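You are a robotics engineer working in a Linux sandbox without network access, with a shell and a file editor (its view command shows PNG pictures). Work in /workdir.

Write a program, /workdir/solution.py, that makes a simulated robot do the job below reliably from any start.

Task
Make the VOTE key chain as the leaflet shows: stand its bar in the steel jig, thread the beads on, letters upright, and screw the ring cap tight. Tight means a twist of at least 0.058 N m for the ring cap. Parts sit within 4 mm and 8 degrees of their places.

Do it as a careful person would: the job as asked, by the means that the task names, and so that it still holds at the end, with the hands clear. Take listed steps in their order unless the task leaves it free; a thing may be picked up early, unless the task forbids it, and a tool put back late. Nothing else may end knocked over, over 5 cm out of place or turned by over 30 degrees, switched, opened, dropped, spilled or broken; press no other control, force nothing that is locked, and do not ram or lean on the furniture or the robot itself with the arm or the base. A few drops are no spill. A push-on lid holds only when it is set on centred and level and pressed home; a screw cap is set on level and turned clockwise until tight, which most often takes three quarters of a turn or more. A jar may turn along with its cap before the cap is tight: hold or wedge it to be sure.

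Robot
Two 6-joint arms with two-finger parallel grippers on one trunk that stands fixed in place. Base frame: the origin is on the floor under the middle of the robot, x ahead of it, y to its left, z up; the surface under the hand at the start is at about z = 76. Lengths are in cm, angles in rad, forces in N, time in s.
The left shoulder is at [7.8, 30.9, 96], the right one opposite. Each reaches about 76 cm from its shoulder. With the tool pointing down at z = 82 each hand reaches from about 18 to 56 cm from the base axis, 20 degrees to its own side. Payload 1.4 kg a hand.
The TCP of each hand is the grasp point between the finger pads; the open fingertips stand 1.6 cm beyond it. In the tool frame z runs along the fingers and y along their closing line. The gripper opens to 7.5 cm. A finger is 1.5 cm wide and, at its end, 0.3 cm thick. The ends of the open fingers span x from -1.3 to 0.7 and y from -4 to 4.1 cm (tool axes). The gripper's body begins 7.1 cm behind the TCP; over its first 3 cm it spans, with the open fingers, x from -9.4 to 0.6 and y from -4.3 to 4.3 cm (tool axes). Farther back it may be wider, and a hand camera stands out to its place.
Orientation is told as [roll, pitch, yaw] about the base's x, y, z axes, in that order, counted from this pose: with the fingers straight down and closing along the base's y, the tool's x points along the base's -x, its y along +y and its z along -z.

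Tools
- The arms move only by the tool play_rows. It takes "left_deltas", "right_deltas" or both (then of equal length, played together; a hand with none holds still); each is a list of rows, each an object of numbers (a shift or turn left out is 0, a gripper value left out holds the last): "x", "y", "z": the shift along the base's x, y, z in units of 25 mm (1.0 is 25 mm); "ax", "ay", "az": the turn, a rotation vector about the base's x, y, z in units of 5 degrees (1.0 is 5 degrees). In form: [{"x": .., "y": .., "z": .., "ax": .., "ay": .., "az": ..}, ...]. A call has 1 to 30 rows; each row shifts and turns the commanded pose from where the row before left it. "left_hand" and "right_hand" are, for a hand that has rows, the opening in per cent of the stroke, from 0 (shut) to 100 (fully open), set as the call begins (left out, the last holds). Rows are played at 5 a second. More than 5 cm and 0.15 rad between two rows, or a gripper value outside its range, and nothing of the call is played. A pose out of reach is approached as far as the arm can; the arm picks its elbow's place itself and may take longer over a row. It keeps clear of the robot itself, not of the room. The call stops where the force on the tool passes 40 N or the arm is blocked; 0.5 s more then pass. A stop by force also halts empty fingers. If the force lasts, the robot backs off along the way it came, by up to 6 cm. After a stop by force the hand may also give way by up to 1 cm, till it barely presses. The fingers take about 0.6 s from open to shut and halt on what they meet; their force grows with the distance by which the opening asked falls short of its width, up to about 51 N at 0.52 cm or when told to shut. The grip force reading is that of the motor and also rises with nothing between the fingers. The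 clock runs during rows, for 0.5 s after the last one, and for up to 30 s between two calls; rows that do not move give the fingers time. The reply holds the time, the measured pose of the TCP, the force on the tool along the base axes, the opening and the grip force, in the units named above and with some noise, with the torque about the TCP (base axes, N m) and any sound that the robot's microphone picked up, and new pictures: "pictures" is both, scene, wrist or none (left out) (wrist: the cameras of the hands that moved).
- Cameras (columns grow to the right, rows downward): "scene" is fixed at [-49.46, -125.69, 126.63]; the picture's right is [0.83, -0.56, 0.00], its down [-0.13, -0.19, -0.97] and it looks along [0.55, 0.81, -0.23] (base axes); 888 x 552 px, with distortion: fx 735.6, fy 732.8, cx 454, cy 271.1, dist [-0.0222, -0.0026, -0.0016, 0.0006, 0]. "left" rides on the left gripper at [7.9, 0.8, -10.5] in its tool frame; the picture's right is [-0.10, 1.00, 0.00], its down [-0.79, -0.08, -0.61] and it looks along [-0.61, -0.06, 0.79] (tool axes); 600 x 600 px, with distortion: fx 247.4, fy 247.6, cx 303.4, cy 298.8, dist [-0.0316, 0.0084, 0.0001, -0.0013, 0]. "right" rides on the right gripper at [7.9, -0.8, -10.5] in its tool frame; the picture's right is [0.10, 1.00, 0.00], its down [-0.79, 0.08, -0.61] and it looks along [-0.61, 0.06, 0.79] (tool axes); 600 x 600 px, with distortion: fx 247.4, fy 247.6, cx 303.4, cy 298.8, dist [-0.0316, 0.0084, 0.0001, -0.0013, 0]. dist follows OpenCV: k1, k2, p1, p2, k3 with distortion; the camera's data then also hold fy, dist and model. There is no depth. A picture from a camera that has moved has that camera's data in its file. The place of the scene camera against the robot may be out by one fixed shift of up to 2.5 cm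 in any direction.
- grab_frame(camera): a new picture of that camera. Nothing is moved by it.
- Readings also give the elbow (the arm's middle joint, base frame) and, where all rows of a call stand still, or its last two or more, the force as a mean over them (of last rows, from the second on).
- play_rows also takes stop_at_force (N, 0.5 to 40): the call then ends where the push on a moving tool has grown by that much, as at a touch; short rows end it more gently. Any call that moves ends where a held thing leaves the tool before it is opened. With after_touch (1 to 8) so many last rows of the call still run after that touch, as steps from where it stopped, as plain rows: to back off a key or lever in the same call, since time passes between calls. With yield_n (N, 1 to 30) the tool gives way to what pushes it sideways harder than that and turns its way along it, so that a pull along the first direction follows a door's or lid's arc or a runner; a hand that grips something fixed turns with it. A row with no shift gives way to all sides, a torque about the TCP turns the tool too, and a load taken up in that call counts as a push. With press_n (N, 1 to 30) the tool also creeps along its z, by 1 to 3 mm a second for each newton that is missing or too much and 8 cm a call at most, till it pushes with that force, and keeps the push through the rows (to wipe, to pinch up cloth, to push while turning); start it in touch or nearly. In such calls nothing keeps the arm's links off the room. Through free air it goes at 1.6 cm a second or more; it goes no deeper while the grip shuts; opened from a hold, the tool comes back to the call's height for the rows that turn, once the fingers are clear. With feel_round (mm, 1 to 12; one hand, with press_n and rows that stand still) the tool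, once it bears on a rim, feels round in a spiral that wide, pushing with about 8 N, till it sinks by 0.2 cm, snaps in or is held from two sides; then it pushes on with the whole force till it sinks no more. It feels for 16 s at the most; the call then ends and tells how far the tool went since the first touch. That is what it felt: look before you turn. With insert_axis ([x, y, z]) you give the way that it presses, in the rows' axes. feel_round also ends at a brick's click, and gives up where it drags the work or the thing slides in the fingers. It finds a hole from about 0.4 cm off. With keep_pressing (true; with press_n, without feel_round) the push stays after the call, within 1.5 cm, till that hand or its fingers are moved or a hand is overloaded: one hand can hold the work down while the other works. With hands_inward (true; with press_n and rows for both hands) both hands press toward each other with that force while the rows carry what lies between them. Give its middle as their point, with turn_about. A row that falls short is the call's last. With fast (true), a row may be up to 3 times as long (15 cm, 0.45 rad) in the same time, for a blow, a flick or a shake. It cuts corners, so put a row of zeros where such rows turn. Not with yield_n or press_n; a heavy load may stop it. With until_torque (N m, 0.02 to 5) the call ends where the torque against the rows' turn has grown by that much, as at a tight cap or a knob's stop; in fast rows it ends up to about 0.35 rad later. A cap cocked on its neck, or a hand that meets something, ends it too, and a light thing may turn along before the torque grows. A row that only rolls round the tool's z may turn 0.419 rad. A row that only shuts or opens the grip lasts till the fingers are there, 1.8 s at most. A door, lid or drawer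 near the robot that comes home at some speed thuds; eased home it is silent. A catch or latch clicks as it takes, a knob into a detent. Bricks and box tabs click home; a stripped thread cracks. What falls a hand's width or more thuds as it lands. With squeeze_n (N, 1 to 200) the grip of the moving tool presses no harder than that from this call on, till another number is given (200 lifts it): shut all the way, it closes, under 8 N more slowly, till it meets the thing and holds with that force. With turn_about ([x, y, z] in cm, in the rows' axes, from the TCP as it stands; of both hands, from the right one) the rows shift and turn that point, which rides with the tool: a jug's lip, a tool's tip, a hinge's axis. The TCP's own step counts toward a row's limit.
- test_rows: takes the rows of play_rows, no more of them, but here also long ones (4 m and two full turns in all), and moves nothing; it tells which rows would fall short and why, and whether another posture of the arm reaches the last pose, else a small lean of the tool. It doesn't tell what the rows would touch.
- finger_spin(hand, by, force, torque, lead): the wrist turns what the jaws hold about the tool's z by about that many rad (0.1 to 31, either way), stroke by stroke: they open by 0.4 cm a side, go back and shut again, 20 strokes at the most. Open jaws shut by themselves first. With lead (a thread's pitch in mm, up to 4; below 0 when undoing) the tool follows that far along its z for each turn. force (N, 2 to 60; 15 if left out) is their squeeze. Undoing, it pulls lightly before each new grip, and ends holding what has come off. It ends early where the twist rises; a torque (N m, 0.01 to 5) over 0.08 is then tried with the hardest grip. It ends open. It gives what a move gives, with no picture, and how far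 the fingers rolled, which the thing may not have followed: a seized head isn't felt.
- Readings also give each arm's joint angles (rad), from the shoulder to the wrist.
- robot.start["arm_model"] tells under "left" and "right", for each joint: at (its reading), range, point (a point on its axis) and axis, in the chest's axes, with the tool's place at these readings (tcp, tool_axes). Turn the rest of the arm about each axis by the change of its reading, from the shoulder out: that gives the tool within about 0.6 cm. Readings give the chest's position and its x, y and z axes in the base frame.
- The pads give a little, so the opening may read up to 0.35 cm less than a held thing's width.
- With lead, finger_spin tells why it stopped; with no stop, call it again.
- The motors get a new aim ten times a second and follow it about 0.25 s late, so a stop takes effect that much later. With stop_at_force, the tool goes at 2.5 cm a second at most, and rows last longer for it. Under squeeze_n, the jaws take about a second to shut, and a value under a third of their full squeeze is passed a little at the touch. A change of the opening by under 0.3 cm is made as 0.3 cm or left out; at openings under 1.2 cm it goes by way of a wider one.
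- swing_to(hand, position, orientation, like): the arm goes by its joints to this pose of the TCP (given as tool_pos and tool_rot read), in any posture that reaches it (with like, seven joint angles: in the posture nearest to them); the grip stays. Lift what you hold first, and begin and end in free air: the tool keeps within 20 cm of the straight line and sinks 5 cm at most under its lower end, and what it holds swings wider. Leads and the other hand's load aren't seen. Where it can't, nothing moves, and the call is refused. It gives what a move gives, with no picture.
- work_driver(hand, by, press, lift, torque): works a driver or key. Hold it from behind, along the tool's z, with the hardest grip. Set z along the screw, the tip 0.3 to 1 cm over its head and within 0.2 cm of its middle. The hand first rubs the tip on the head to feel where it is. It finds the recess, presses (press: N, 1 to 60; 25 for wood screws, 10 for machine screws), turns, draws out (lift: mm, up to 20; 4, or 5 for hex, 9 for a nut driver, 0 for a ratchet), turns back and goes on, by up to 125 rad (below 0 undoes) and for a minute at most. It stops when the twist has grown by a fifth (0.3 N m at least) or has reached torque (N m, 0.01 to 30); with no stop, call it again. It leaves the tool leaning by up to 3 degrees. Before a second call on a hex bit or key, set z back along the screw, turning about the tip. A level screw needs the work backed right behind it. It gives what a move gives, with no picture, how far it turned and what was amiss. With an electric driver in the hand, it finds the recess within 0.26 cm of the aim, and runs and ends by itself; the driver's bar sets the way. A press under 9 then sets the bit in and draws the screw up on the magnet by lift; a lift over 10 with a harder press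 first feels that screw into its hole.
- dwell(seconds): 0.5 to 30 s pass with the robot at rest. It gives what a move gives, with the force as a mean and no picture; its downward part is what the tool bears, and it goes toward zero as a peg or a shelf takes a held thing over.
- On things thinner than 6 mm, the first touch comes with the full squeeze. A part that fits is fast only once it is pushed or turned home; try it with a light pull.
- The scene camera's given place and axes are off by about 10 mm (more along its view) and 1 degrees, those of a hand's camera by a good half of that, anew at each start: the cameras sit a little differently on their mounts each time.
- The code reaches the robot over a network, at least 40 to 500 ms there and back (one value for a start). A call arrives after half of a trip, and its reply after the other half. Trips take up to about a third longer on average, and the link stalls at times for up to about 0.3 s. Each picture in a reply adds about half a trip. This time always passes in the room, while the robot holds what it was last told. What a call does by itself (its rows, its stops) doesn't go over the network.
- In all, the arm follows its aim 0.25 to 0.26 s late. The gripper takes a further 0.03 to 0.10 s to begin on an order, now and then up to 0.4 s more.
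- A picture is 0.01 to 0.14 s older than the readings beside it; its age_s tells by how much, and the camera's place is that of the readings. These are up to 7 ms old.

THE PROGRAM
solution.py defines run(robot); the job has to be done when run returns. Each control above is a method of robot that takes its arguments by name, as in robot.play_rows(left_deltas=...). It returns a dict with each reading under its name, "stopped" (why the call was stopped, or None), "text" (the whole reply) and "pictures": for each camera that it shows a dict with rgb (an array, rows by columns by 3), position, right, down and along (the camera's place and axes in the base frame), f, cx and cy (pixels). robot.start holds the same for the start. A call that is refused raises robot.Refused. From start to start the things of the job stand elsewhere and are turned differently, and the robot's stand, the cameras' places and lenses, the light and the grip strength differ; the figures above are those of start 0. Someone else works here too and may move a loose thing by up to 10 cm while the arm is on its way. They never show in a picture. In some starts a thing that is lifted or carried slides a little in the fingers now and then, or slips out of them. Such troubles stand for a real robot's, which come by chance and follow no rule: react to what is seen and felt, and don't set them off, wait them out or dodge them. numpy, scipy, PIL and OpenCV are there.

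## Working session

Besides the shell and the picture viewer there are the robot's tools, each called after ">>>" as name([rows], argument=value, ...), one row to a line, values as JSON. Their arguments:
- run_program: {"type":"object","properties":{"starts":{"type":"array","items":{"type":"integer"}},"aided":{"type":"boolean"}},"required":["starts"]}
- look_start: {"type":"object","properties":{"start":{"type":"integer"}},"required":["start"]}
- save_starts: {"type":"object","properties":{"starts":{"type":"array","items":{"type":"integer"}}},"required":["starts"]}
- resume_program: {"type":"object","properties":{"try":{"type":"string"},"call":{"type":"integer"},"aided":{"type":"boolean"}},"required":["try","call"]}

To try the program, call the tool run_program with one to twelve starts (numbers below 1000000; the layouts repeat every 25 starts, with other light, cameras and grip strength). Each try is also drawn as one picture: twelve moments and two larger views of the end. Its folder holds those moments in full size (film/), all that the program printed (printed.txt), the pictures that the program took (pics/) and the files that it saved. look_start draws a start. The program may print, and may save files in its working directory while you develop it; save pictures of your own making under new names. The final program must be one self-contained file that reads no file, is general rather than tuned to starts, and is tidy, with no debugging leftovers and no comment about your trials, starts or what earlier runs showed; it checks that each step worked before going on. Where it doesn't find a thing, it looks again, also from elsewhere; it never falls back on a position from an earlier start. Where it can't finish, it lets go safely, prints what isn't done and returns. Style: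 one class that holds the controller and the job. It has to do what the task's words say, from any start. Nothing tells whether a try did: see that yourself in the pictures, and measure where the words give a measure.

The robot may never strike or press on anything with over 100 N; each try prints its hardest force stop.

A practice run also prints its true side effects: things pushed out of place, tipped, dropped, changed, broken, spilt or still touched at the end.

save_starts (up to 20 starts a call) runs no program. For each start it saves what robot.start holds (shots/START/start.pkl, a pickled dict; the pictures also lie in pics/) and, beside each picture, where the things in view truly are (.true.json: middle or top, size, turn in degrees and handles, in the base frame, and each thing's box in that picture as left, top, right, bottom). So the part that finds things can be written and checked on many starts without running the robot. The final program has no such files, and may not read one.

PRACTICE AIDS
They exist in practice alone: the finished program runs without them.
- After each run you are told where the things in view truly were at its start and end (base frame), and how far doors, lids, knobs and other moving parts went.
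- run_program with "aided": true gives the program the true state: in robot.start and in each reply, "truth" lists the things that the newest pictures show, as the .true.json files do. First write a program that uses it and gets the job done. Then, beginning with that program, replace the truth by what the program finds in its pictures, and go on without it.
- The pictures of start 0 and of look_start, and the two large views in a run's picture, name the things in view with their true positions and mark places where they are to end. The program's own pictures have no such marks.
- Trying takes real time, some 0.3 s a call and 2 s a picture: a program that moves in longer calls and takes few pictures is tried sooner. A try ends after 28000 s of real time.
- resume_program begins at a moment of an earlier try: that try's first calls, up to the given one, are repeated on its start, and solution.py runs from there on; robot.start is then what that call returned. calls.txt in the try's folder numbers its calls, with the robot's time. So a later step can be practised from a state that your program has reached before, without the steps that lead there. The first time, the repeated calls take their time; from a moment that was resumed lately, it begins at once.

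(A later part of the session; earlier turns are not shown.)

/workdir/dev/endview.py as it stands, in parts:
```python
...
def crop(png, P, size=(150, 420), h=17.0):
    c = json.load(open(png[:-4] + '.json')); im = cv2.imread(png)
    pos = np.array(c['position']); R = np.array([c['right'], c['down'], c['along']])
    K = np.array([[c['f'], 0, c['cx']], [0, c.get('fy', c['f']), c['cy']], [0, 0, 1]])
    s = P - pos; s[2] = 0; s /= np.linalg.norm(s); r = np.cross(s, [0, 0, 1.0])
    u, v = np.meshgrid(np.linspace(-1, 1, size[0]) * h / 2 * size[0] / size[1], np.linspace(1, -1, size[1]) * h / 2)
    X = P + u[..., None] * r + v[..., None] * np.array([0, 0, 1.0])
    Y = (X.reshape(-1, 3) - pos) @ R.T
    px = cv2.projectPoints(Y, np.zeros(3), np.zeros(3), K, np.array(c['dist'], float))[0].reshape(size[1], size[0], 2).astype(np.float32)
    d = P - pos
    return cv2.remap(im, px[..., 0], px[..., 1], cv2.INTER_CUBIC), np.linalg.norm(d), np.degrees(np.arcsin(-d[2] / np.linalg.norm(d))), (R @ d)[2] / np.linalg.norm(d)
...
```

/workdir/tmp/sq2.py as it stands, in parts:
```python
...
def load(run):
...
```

View /workdir/tmp/a.jpg

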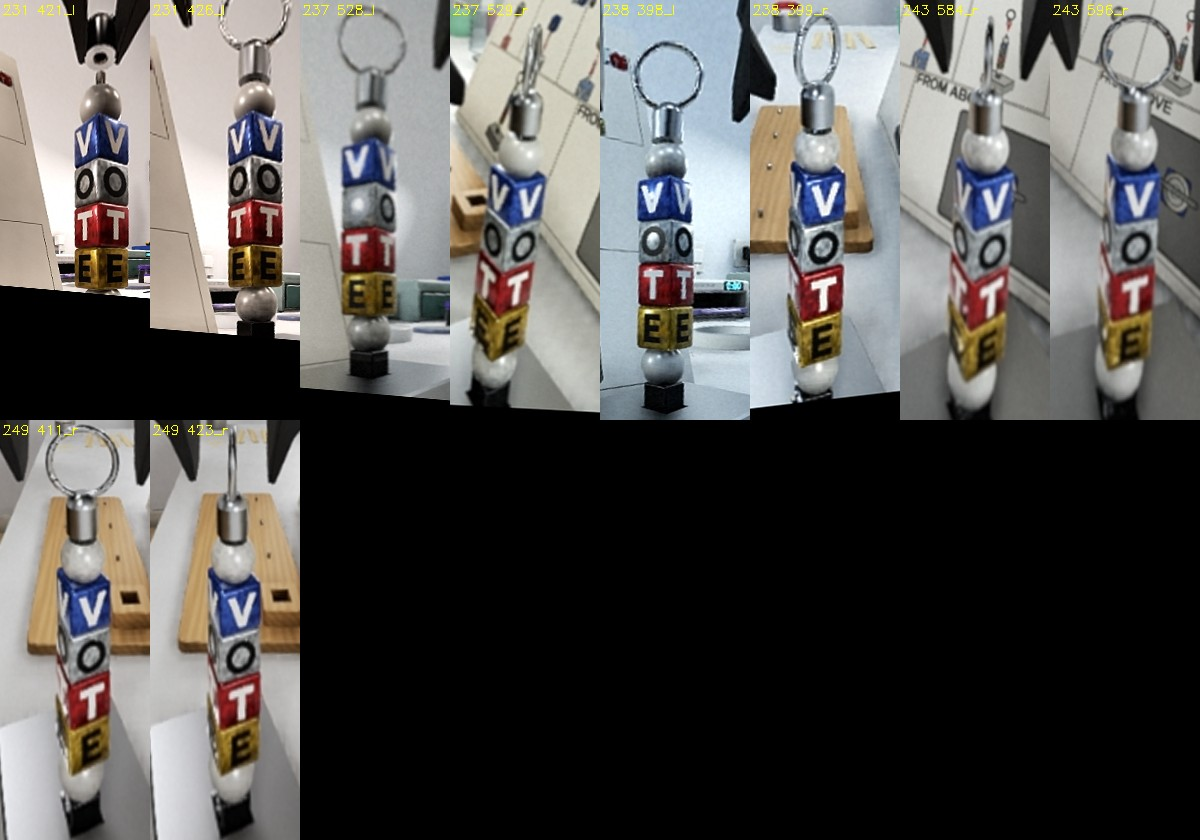

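View /workdir/runs/058_start227/film.png

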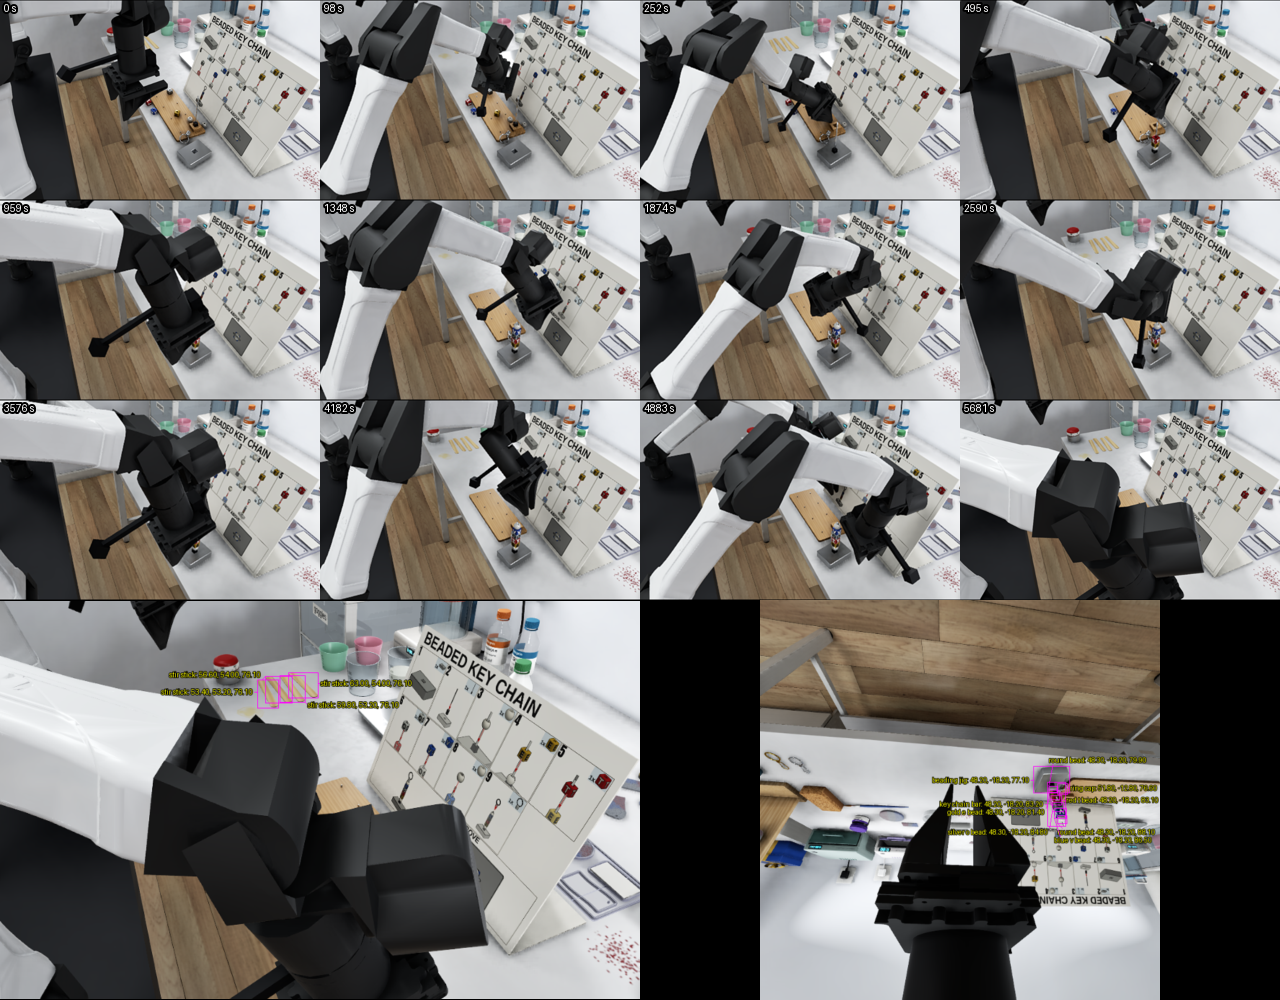

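```bash
cd /workdir; R=runs/058_start227; ls $R/pics/*.png | wc -l; ls $R/pics/*.png | xargs -n1 basename | sed 's/.png//; s/_right/r/; s/_left/l/; s/_scene/s/' | head -330 | tr '\n' ' '; echo; awk '$2>600 && $2<1200' $R/calls.txt | awk '{printf "%s:%d%s ", $1,$2,($4=="grab_frame"?"g":"")}'; cat dev/vw.py
```

```text
1061
000l 000r 000s 002r 003l 006r 007l 009r 010l 013r 014l 017r 018l 020r 021l 024r 025l 028l 030l 033l 035l 038l 040l 043l 045l 048l 050l 054r 057r 060r 063r 066r 068r 071r 073r 076r 078r 081r 084r 086r 088r 093r 098r 099l 1003l 1005l 1007l 1010r 1012r 1014r 1016r 1018r 101r 1020r 1022r 1024r 1026r 1028r 102l 1030r 1032r 1035l 1037l 1039l 1041l 1044r 1046l 1048r 1050l 1052r 1054l 1056r 1058l 105r 1060r 1062l 1064r 1066l 1068r 106l 1070l 1072l 1074l 1076l 1078l 1080l 1082l 1084l 1086l 1088l 108r 1090l 1093r 1095r 1097r 1099r 109l 1101r 1103r 1105r 1107r 1110r 1112r 1114r 1116r 1118r 1120r 1122r 1124r 1126r 1128r 1130r 1132r 1134r 1136r 1138r 1140r 1142r 1144r 1146r 1148r 114r 1150r 1153r 1155r 1157r 1159r 115l 1161r 1163r 1165r 1167r 1169r 1171l 1173l 1175l 1177l 1179l 1181l 1183l 1185l 1187l 1189l 1192r 1194r 1196r 1198r 119r 1200r 1202r 1204r 1206r 1208r 1210r 1212r 1215r 1217r 1219r 121r 1221r 1223r 1225r 1227r 1229r 1231r 1233r 1235r 1237r 1239r 123r 1241r 1244l 1246l 1249r 1251r 1253r 1255r 1257r 1259r 125r 1261l 1263r 1265l 1268r 1270l 1272r 1274l 1276r 1278l 1280r 1282l 1284r 1286l 1288l 1290l 1292l 1294l 1296l 1298l 1300l 1302l 1304l 1306l 1309r 130r 1311r 1313r 1315r 1317r 1319r 1321r 1323r 1325r 1327r 1329r 1331r 1333r 1335r 1338l 1340l 1342l 1344r 1346r 1348r 1351r 1353r 1355r 1357r 1359r 135r 1361r 1363r 1365r 1368l 136l 1370l 1372l 1374l 1376l 1379r 1381r 1383r 1385r 1387r 1389l 138r 1391l 1393l 1395l 1397l 1399l 139l 1401l 1403l 1406l 1408l 1411l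 1413l 1415l 1418r 1420r 1422r 1424r 1426r 1428r 1430r 1432r 1434r 1436r 1438r 1441l 1443l 1445l 1449r 144r 1451r 1453r 1455r 1457r 145l 1465l 1467l 1469l 1471r 1474l 1476r 1478l 1480r 1482l 1484r 1486l 1488r 148r 1490l 1492r 1494l 1496r 1498l 1500l 1502l 1504l 1506l 1508l 150r 1510l 1512l 1514l 1516l 1518l 1521r 1523r 1525r 1527r 1529r 1531r 1533r 1535r 1537r 1539r 153r 1541r 1543r 1545r 1547r 1550r 1552r 1554r 1556r 1558r 1560r 
274:601 275:602g 276:604 277:606 278:607 279:608 280:611 281:615 282:615g 283:621 284:621g 285:624 286:624g 287:631 288:631g 289:633 290:633g 291:635 292:636g 293:638 294:639 295:642 296:642g 297:645 298:651 299:652 300:653g 301:653g 302:656 303:657g 304:657g 305:659 306:660 307:663 308:663g 309:664g 310:667 311:671 312:672g 313:674 314:674g 315:676 316:676g 317:688 318:688g 319:690 320:690g 321:692 322:693g 323:695 324:695g 325:697 326:697g 327:699 328:701 329:703 330:705 331:708 332:708g 333:714 334:714g 335:717 336:717g 337:720 338:721g 339:724 340:725g 341:727 342:728g 343:730 344:730g 345:732 346:733g 347:735 348:735g 349:738 350:738g 351:741 352:741g 353:745 354:745g 355:749 356:749g 357:753 358:754g 359:763 360:763g 361:767 362:767g 363:769 364:770g 365:773 366:774g 367:776 368:777g 369:781 370:781g 371:783 372:784g 373:788 374:788g 375:792 376:792g 377:795 378:795g 379:801 380:805 381:805g 382:809 383:809g 384:811 385:811g 386:816 387:817g 388:820 389:821g 390:825 391:825g 392:830 393:831g 394:835 395:836g 396:839 397:840g 398:843 399:844g 400:848 401:848g 402:859 403:860g 404:864 405:865g 406:869 407:869g 408:903 409:903g 410:908 411:908g 412:912 413:912g 414:917 415:917g 416:922 417:922g 418:926 419:926g 420:958 421:959g 422:961 423:961g 424:964 425:964g 426:968 427:968g 428:971 429:972g 430:975 431:975g 432:977 433:978g 434:980 435:980g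 436:982 437:983g 438:985 439:985g 440:988 441:988g 442:992 443:993g 444:997 445:997g 446:1001 447:1001g 448:1011 449:1011g 450:1015 451:1015g 452:1017 453:1017g 454:1021 455:1021g 456:1024 457:1024g 458:1028 459:1029g 460:1031 461:1031g 462:1036 463:1036g 464:1039 465:1040g 466:1042 467:1043g 468:1048 469:1053 470:1053g 471:1056 472:1057g 473:1059 474:1059g 475:1063 476:1063g 477:1065 478:1065g 479:1072 480:1072g 481:1077 482:1078g 483:1081 484:1082g 485:1085 486:1085g 487:1089 488:1090g 489:1093 490:1094g 491:1106 492:1106g 493:1111 494:1111g 495:1116 496:1116g 497:1148 498:1149g 499:1154 500:1154g 501:1159 502:1159g 503:1162 504:1163g 505:1166 506:1167g 507:1173 508:1174g 509:1178 510:1178g 511:1183 512:1184g 513:1187 514:1187g 515:1194 516:1194g 517:1198 518:1198g # vw.py RUN call.. [-z half]: dumped views (rotated upright, cropped round the fingers) -> tmp/a.jpg
import sys,pickle,cv2,numpy as np
sys.path.insert(0,'/workdir/dev'); from main import *
run=sys.argv[1]; full='-f' in sys.argv; ims=[]
for c in [a for a in sys.argv[2:] if a[0]!='-']:
    d=pickle.load(open('/workdir/runs/%s/v%04d.pkl'%(run,int(c)),'rb')); im=cv2.imdecode(d['view']['rgb'],1)
    if not full: im=cv2.resize(im[160:400,180:420],None,fx=1.75,fy=1.75,interpolation=cv2.INTER_CUBIC)
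    im=np.ascontiguousarray(im[::-1,::-1,::-1]); cv2.putText(im,c+d['view']['hand'][0],(5,18),0,0.6,(0,200,255),2); ims.append(im)
n=2 if full else 3
while len(ims)%n and len(ims)>n: ims.append(ims[0]*0)
cv2.imwrite('/workdir/tmp/a.jpg',np.vstack([np.hstack(ims[i:i+n]) for i in range(0,len(ims),n)]))
```

```bash
cd /workdir; cat dev/p3.py
```

```text
# ---------------------------------------------------------------- room for the hand

def finger_section(z):
    """A finger's back edge, front edge and thickness at the tool's z."""
    return [np.interp(-z, -FINGER[:, 0], FINGER[:, k]) for k in (1, 2, 3)]


@functools.cache
def hand_shape(hand):
    """Balls (x, y, z, radius, finger) that cover a hand; finger is -1 or 1 for those that ride on one."""
    balls = []
    for z in np.r_[1.6:-0.5:-0.3, -1.0:-6.3:-0.65]:
        back, front, thick = finger_section(z)
        gap = 0.3 if z > -0.9 else 0.7
        for x in np.linspace(back, front, int((front - back) / gap) + 2):
            for y in np.linspace(0, thick, int(thick / 0.9) + 2):
                balls += [(x, side * y, z, 0.0, side) for side in (-1, 1)]
    balls += [(x, y, z, 1.0, 0) for x in np.linspace(-8.8, 0.6, 9) for y in np.linspace(-3.8, 3.8, 7)
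              for z in (-7.1, -9.4)]
    balls += [(-4.4, 0.0, z, 3.6, 0) for z in (-11.5, -13.5, -15.5)]
    balls += [(x, 0.8 * SIDE[hand], -11.5, 0.9, 0) for x in np.arange(0.0, 7.0)]
    balls += [(8.3, 0.8 * SIDE[hand], -11.0, 2.4, 0)]
    return np.array(balls)


def hand_balls(hand, T, width):
    """The centres and radii of balls that cover the hand at T and its forearm."""
    shape = hand_shape(hand)
    centres = apply(T, shape[:, :3] + np.outer(shape[:, 4], [0.0, width / 2, 0.0]))
    q = joints_for(T, hand)
    if q is None:
        return centres, shape[:, 3]
    chain = arm_chain(q, hand)[0]
    wrist_motor = chain[3] + np.outer((3.5, 7.0), rz(q[0]) @ ry(q[1:4].sum() - np.pi)[:, 0])
    arm = np.vstack([np.linspace(chain[1], chain[2], 7), np.linspace(chain[2], chain[3], 3), wrist_motor])
    return np.vstack([centres, arm]), np.r_[shape[:, 3], [4.0] * 7, [4.8] * 3, [3.1] * 2]


def thinned(centres, radii):
    """Fewer balls, for distances that need not be exact."""
    keep = (radii > 0) | (np.arange(len(radii)) % 5 == 0)
    return centres[keep], radii[keep]


def box(T, centre, size):
    return T @ pose(p=centre), np.array(size, float) / 2


def clearance(centres, radii, boxes, least=10.0):
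    """The least gap between balls and boxes, up to least."""
    columns = np.ascontiguousarray(centres.T)
    low, high = (columns - radii).min(1), (columns + radii).max(1)
    middles, reaches = np.array([T[:3, 3] for T, _ in boxes]).reshape(-1, 3), [half @ half for _, half in boxes]
    bounds = norm(middles - np.clip(middles, low, high), axis=1) - np.sqrt(reaches)
    for k in np.argsort(bounds):
        if bounds[k] > max(least, 0.0):
            break
        T, half = boxes[k]
        over = np.abs(T[:3, :3].T @ (columns - T[:3, 3:])) - half[:, None]
        outside = np.sqrt((np.maximum(over, 0.0) ** 2).sum(0))
        least = min(least, (outside + np.minimum(over.max(0), 0.0) - radii).min())
    return least


def is_hidden(place, sight, boxes):
    """Whether one of the boxes stands in front of a place that is seen along this line."""
    return clearance(place - np.outer(np.arange(1.7, 10.0, 0.4), unit(sight)), 0.3, boxes, 0.0) < 0


def body_gap(q, hand):
    """The gap that a hand and its wrist leave to the robot's body at these joint angles, up to 3."""
    T = arm_chain(q, hand)[1]
    if min(apply(T, [WRIST, (8.3, 0.0, -11.0), (0.0, 0.0, 0.0)])[:, 0]) > 26.0:
        return 3.0
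    return clearance(*hand_balls(hand, T, STROKE), [box(np.eye(4), *solid) for solid in BODY], 3.0)


def cheapest_way(costs, is_free):
    """The stops that follow stop 0 on the cheapest way to stop 1 over free legs, or None if none is soon found."""
    free = set()
    for _ in range(300):
        toward, way = csgraph.dijkstra(costs, indices=1, return_predecessors=True)[1], [0]
        while toward[way[-1]] >= 0:
            way.append(toward[way[-1]])
        for leg in zip(way, way[1:]):
            if leg not in free and not is_free(*leg):
                costs[leg] = costs[leg[::-1]] = np.inf
                break
            free.add(leg)
        else:
            return way[1:] or None
    return None


def hand_mask(lens, eye, width, size):
    """1 where a camera, at eye in a gripper's tool frame, sees past that gripper to what it holds."""
    camera, mask = Record(lens=lens, T=eye), np.ones(size, np.uint8)
    solids = [list(itertools.product((-9.4, 1.3), (-4.9, 4.9), (-6.2, -11.0))),
              list(itertools.product((-7.0, -1.5), (-3.2, 3.2), (-9.0, -15.0)))]
    for side in (-1, 1) if abs(eye[1, 3]) < 3 else (np.sign(eye[1, 3]),):
        sections = [list(itertools.product((back, front), (side * width / 2, side * (width / 2 + thick)), (z,)))
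                    for z, back, front, thick in np.vstack([FINGER, [-7.6, *FINGER[-1, 1:]]])]
        solids += [a + b for a, b in zip(sections, sections[1:])]
    for corners in solids:
        if apply(inv(eye), corners)[:, 2].min() > 0.5:
            cv2.fillConvexPoly(mask, cv2.convexHull(np.int32(np.round(project(camera, corners)))), 0)
    return cv2.erode(mask, np.ones((3, 3), np.uint8))


def past_finger(model, T, width, eye):
    """The model of a part that is held at T in the tool frame, without the edges that the nearer finger hides."""
    rows, side = model(eye), np.sign(apply(T, eye)[1])
    finger = [(x, side * (width / 2 + y), min(z, 1.5)) for z, back, front, thick in FINGER[:4]
              for x in (back + 0.15, front - 0.1) for y in (0.0, 0.7 * thick)]
    shadow = ConvexHull(np.vstack([eye, 2 * apply(inv(T), finger) - eye])).equations
    seen = (rows[:, :3] @ shadow[:, :3].T + shadow[:, 3]).max(1) > 0.06
    return np.c_[rows[:, :6], rows[:, 6:] * seen[:, None]]


# ---------------------------------------------------------------- ways to hold and to rest the parts

PITCHES, YAWS = rad(np.arange(-180, 180, 7.5)), rad(np.arange(0, 360, 15))


def hover_for(name):
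    """How high over its hold on a part the hand may travel."""
    return HOVER + 3.5 * (name == "bar")


def grasp(key, R, point, inside, width, spare=1.2, cost=0.0):
    """A hold with the tool's axes R and the part's point at inside in the tool frame.

    Holds that the part's symmetry makes alike have the same key.
    """
    return Record(key=key, T=pose(R, point - R @ inside), point=np.array(point, float), width=width,
                  opening=width + spare, cost=cost)


def clears_ring(option):
    """Whether fingers that hold the cap like this keep off its ring."""
    x, y, z = apply(inv(option.T), circle(RING_HEIGHT * UP, (0, 1, 0), RING, 40)[:, :3]).T
    back, front, _ = finger_section(z)
    return np.max([back - x, x - front, z - FINGER[0, 0], option.width / 2 - np.abs(y)], axis=0).min() > WIRE + 0.08


def cap_grasps():
    """Holds on the cap's barrel, on its ring as it stands, and across the ring's rim as it lies."""
    found = []
    for k, pitch in enumerate(PITCHES):
        if rad(70) < abs(pitch) < rad(130):
            for (j, yaw), (depth, *how) in itertools.product(enumerate(YAWS), ((1.2, 1.2, 0.0), (1.2, 0.6, 0.5), (1.42, 0.6, 2.0))):
                barrel = (grasp(("barrel", k, j % 12), aim(yaw, pitch), height * UP, (0.1, 0.0, depth), 2 * BARREL, *how)
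                          for height in (0.6, 0.45, 0.3))
                found += itertools.islice(filter(clears_ring, barrel), 1)
        elif rad(-10) < pitch < rad(50):
            how = (RING_HEIGHT * UP, (0.0, 0.0, 0.8))
            found += [grasp(("ring flat", k), aim(yaw, pitch), *how, 2 * WIRE, 2.6) for yaw in YAWS[::12]]
            found += [grasp(("ring edges", k), aim(yaw, pitch), *how, 2 * (RING + WIRE), 1.6) for yaw in YAWS[6::12]]
    for key in itertools.product(["rim"], range(-45, 46, 15), (90, 270), (-24, -12, 0, 12, 24, 36)):
        along, yaw, pitch = rad(key[1:])
        inside = (0.05 + np.clip(0.6 * pitch, -0.25, 0.25), 0.0, 1.35)
        for side, (spare, cost) in itertools.product((rz(0.0), rz(np.pi)), ((1.0, 3.0), (0.5, 3.5))):
            R = side @ ry(along) @ rx(np.pi / 2) @ aim(yaw, pitch)
            found.append(grasp(key, R, RING_HEIGHT * UP, inside, 2 * (RING + WIRE), spare, cost))
    return found


@functools.cache
def grasps_for(kind):
    if kind == "cap":
        return cap_grasps()
    found, centre = [], np.zeros(3)
    for k, pitch in enumerate(PITCHES):
        level, across = [aim(yaw, pitch) for yaw in YAWS], [rx(s * np.pi / 2) @ aim(0.0, pitch) for s in (-1, 1)]
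        if kind == "cube":
            for depth, spare, cost in ((1.15, 1.2, 0.0), (1.15, 0.6, 0.5), (1.55, 0.8, 0.8), (1.85, 0.6, 1.5)):
                how = (centre, (0.1, 0.0, depth), 2 * CUBE, spare, cost)
                found += [grasp(("letters", k), R, *how) for R in level[::6]]
                found += [grasp(("holes", s, k % 12), R, *how) for s, R in enumerate(across)]
        elif kind == "round":
            for spare, cost in ((1.2, 0.0), (0.6, 0.5)):
                found += [grasp(("waist", k), R, centre, (0.15, 0.0, 1.2), 2 * BALL, spare, cost) for R in level]
                found += [grasp(("holes",), R, centre, (0.15, 0.0, 1.25), 2 * BALL_HALF, spare, cost) for R in across]
        else:
            found += [grasp(("shaft", k, j % 6), R, 7.0 * UP, (0.0, 0.0, 0.5), 2 * SHAFT, 1.6) for j, R in enumerate(level)]
            # A bar that lies flat can only be taken by the fingers' very tips.
            for height, (spare, cost) in itertools.product((3.6, 5.6), ((1.2, 5.0), (0.7, 5.5))):
                found += [grasp(("neck", height, k, j % 6), R, height * UP, (0.05, 0.0, 1.32), 2 * SHAFT, spare, cost)
                          for j, R in enumerate(level) if rad(44) < pitch < rad(136) or rad(-136) < pitch < rad(-52)]
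    return found


def holds_of(name, hands=HANDS, without=()):
    """The pairs of hand and kind of hold that there are for a part."""
    return {(hand, option.key) for hand in hands for option in grasps_for(kind_of(name)) if option.key[0] not in without}


def rests_for(kind):
    """The poses in which a part may be put down, over the origin."""
    if kind == "cube":
        return [pose(rz(yaw) @ side, CUBE * UP) for side in CUBE_SIDES for yaw in YAWS[:6]]
    if kind == "round":
        lying = [pose(rz(yaw) @ CUBE_SIDES[2], BALL * UP) for yaw in YAWS[:12:3]]
        return lying + [pose(side, BALL_HALF * UP) for side in CUBE_SIDES[:2]]
    if kind == "bar":
        return [pose(rz(yaw)) for yaw in YAWS[:6]]
    return [pose(rz(yaw)) @ pose(rx(rad(tilt)) @ rz(rad(roll)), (0.0, 2.0, height)) for yaw in YAWS[::2]
            for tilt, roll, height in ((98, 0, 0.8), (91, 24, 0.7), (91, -24, 0.7))]
```

```bash
cd /workdir; cat > dev/pv.py <<'E'
# pv.py RUN pic.. [-f] [-x x y z half]: program pictures (upright) -> tmp/a.jpg ; -x: crop round a world point
import sys,glob,json,cv2,numpy as np
run=sys.argv[1]; args=sys.argv[2:]; P=None
if '-x' in args:
    k=args.index('-x'); P=np.array(args[k+1:k+4],float); half=float(args[k+4]); args=args[:k]
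full='-f' in args; ims=[]
for c in [a for a in args if a[0]!='-']:
    f=glob.glob('/workdir/runs/%s/pics/%03d_*.png'%(run,int(c)))[0]; im=cv2.imread(f); j=json.load(open(f[:-4]+'.json'))
    if P is not None:
        Y=np.array([j['right'],j['down'],j['along']])@(P-j['position']); u,v=j['cx']+j['f']*Y[0]/Y[2],j['cy']+j['f']*Y[1]/Y[2]; r=half*j['f']/Y[2]; s=2*r/400
        im=cv2.warpAffine(im,np.array([[s,0,u-r],[0,s,v-r]]),(400,400),flags=cv2.INTER_CUBIC|cv2.WARP_INVERSE_MAP)
    elif not full: im=cv2.resize(im[160:400,180:420],(400,400),interpolation=cv2.INTER_CUBIC)
    im=np.ascontiguousarray(im[::-1,::-1]); cv2.putText(im,f.split('/')[-1][:-4],(5,18),0,0.6,(0,200,255),2); ims.append(im)
n=2 if full else 3
while len(ims)%n and len(ims)>n: ims.append(ims[0]*0)
cv2.imwrite('/workdir/tmp/a.jpg',np.vstack([np.hstack(ims[i:i+n]) for i in range(0,len(ims),n)]))
E
python3 - <<'E'
import glob,json,numpy as np
fs=sorted(glob.glob('/workdir/runs/058_start227/pics/*.json'),key=lambda f:int(f.split('/')[-1].split('_')[0]))
for f in fs:
    n=int(f.split('/')[-1].split('_')[0])
    if 330<n<420:
        j=json.load(open(f)); print(f.split('/')[-1][:-5],np.round(j['position'],0),end='; ')
E
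```

```text
332_right [45. -9. 83.]; 336_right [45. -9. 85.]; 341_right [ 38. -25.  97.]; 342_left [51.  6. 93.]; 344_right [ 38. -24.  95.]; 345_left [51.  6. 93.]; 349_right [ 38. -24.  98.]; 350_left [51.  6. 93.]; 353_left [ 39. -11.  91.]; 355_left [ 38. -10.  85.]; 357_left [ 39. -11.  88.]; 360_left [55. -5. 95.]; 362_left [54. -5. 92.]; 364_left [55. -6. 90.]; 366_left [54. -6. 90.]; 368_left [54. -6. 90.]; 374_right [ 25. -30. 104.]; 376_left [ 23.  31. 105.]; 378_right [ 38. -33. 104.]; 380_left [ 39.  31. 104.]; 383_right [ 33. -29. 104.]; 385_left [ 30.   9. 102.]; 387_right [ 31. -17. 103.]; 389_left [ 32.  18. 104.]; 391_right [ 30.  -6. 102.]; 393_left [ 33.  27. 104.]; 395_right [ 34.  -4. 100.]; 397_left [24. 48. 98.]; 399_right [ 23. -15.  98.]; 401_left [ 27.  14. 100.]; 404_left [46.  7. 89.]; 406_left [46. 17. 89.]; 408_left [41. 11. 89.]; 410_left [51. 15. 89.]; 412_left [56. 13. 87.]; 414_left [48.  6. 89.]; 416_left [40.  0. 89.]; 418_left [50.  5. 89.]; 
```

```bash
cd /workdir; ./py dev/pv.py 058_start227 353 355 357 360 362 364 366 368 385 -x 49.5 -11.5 77 5; cp tmp/a.jpg tmp/b.jpg; ./py dev/pv.py 058_start227 360 364 366 368 -f
```

```text
(no output)
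```

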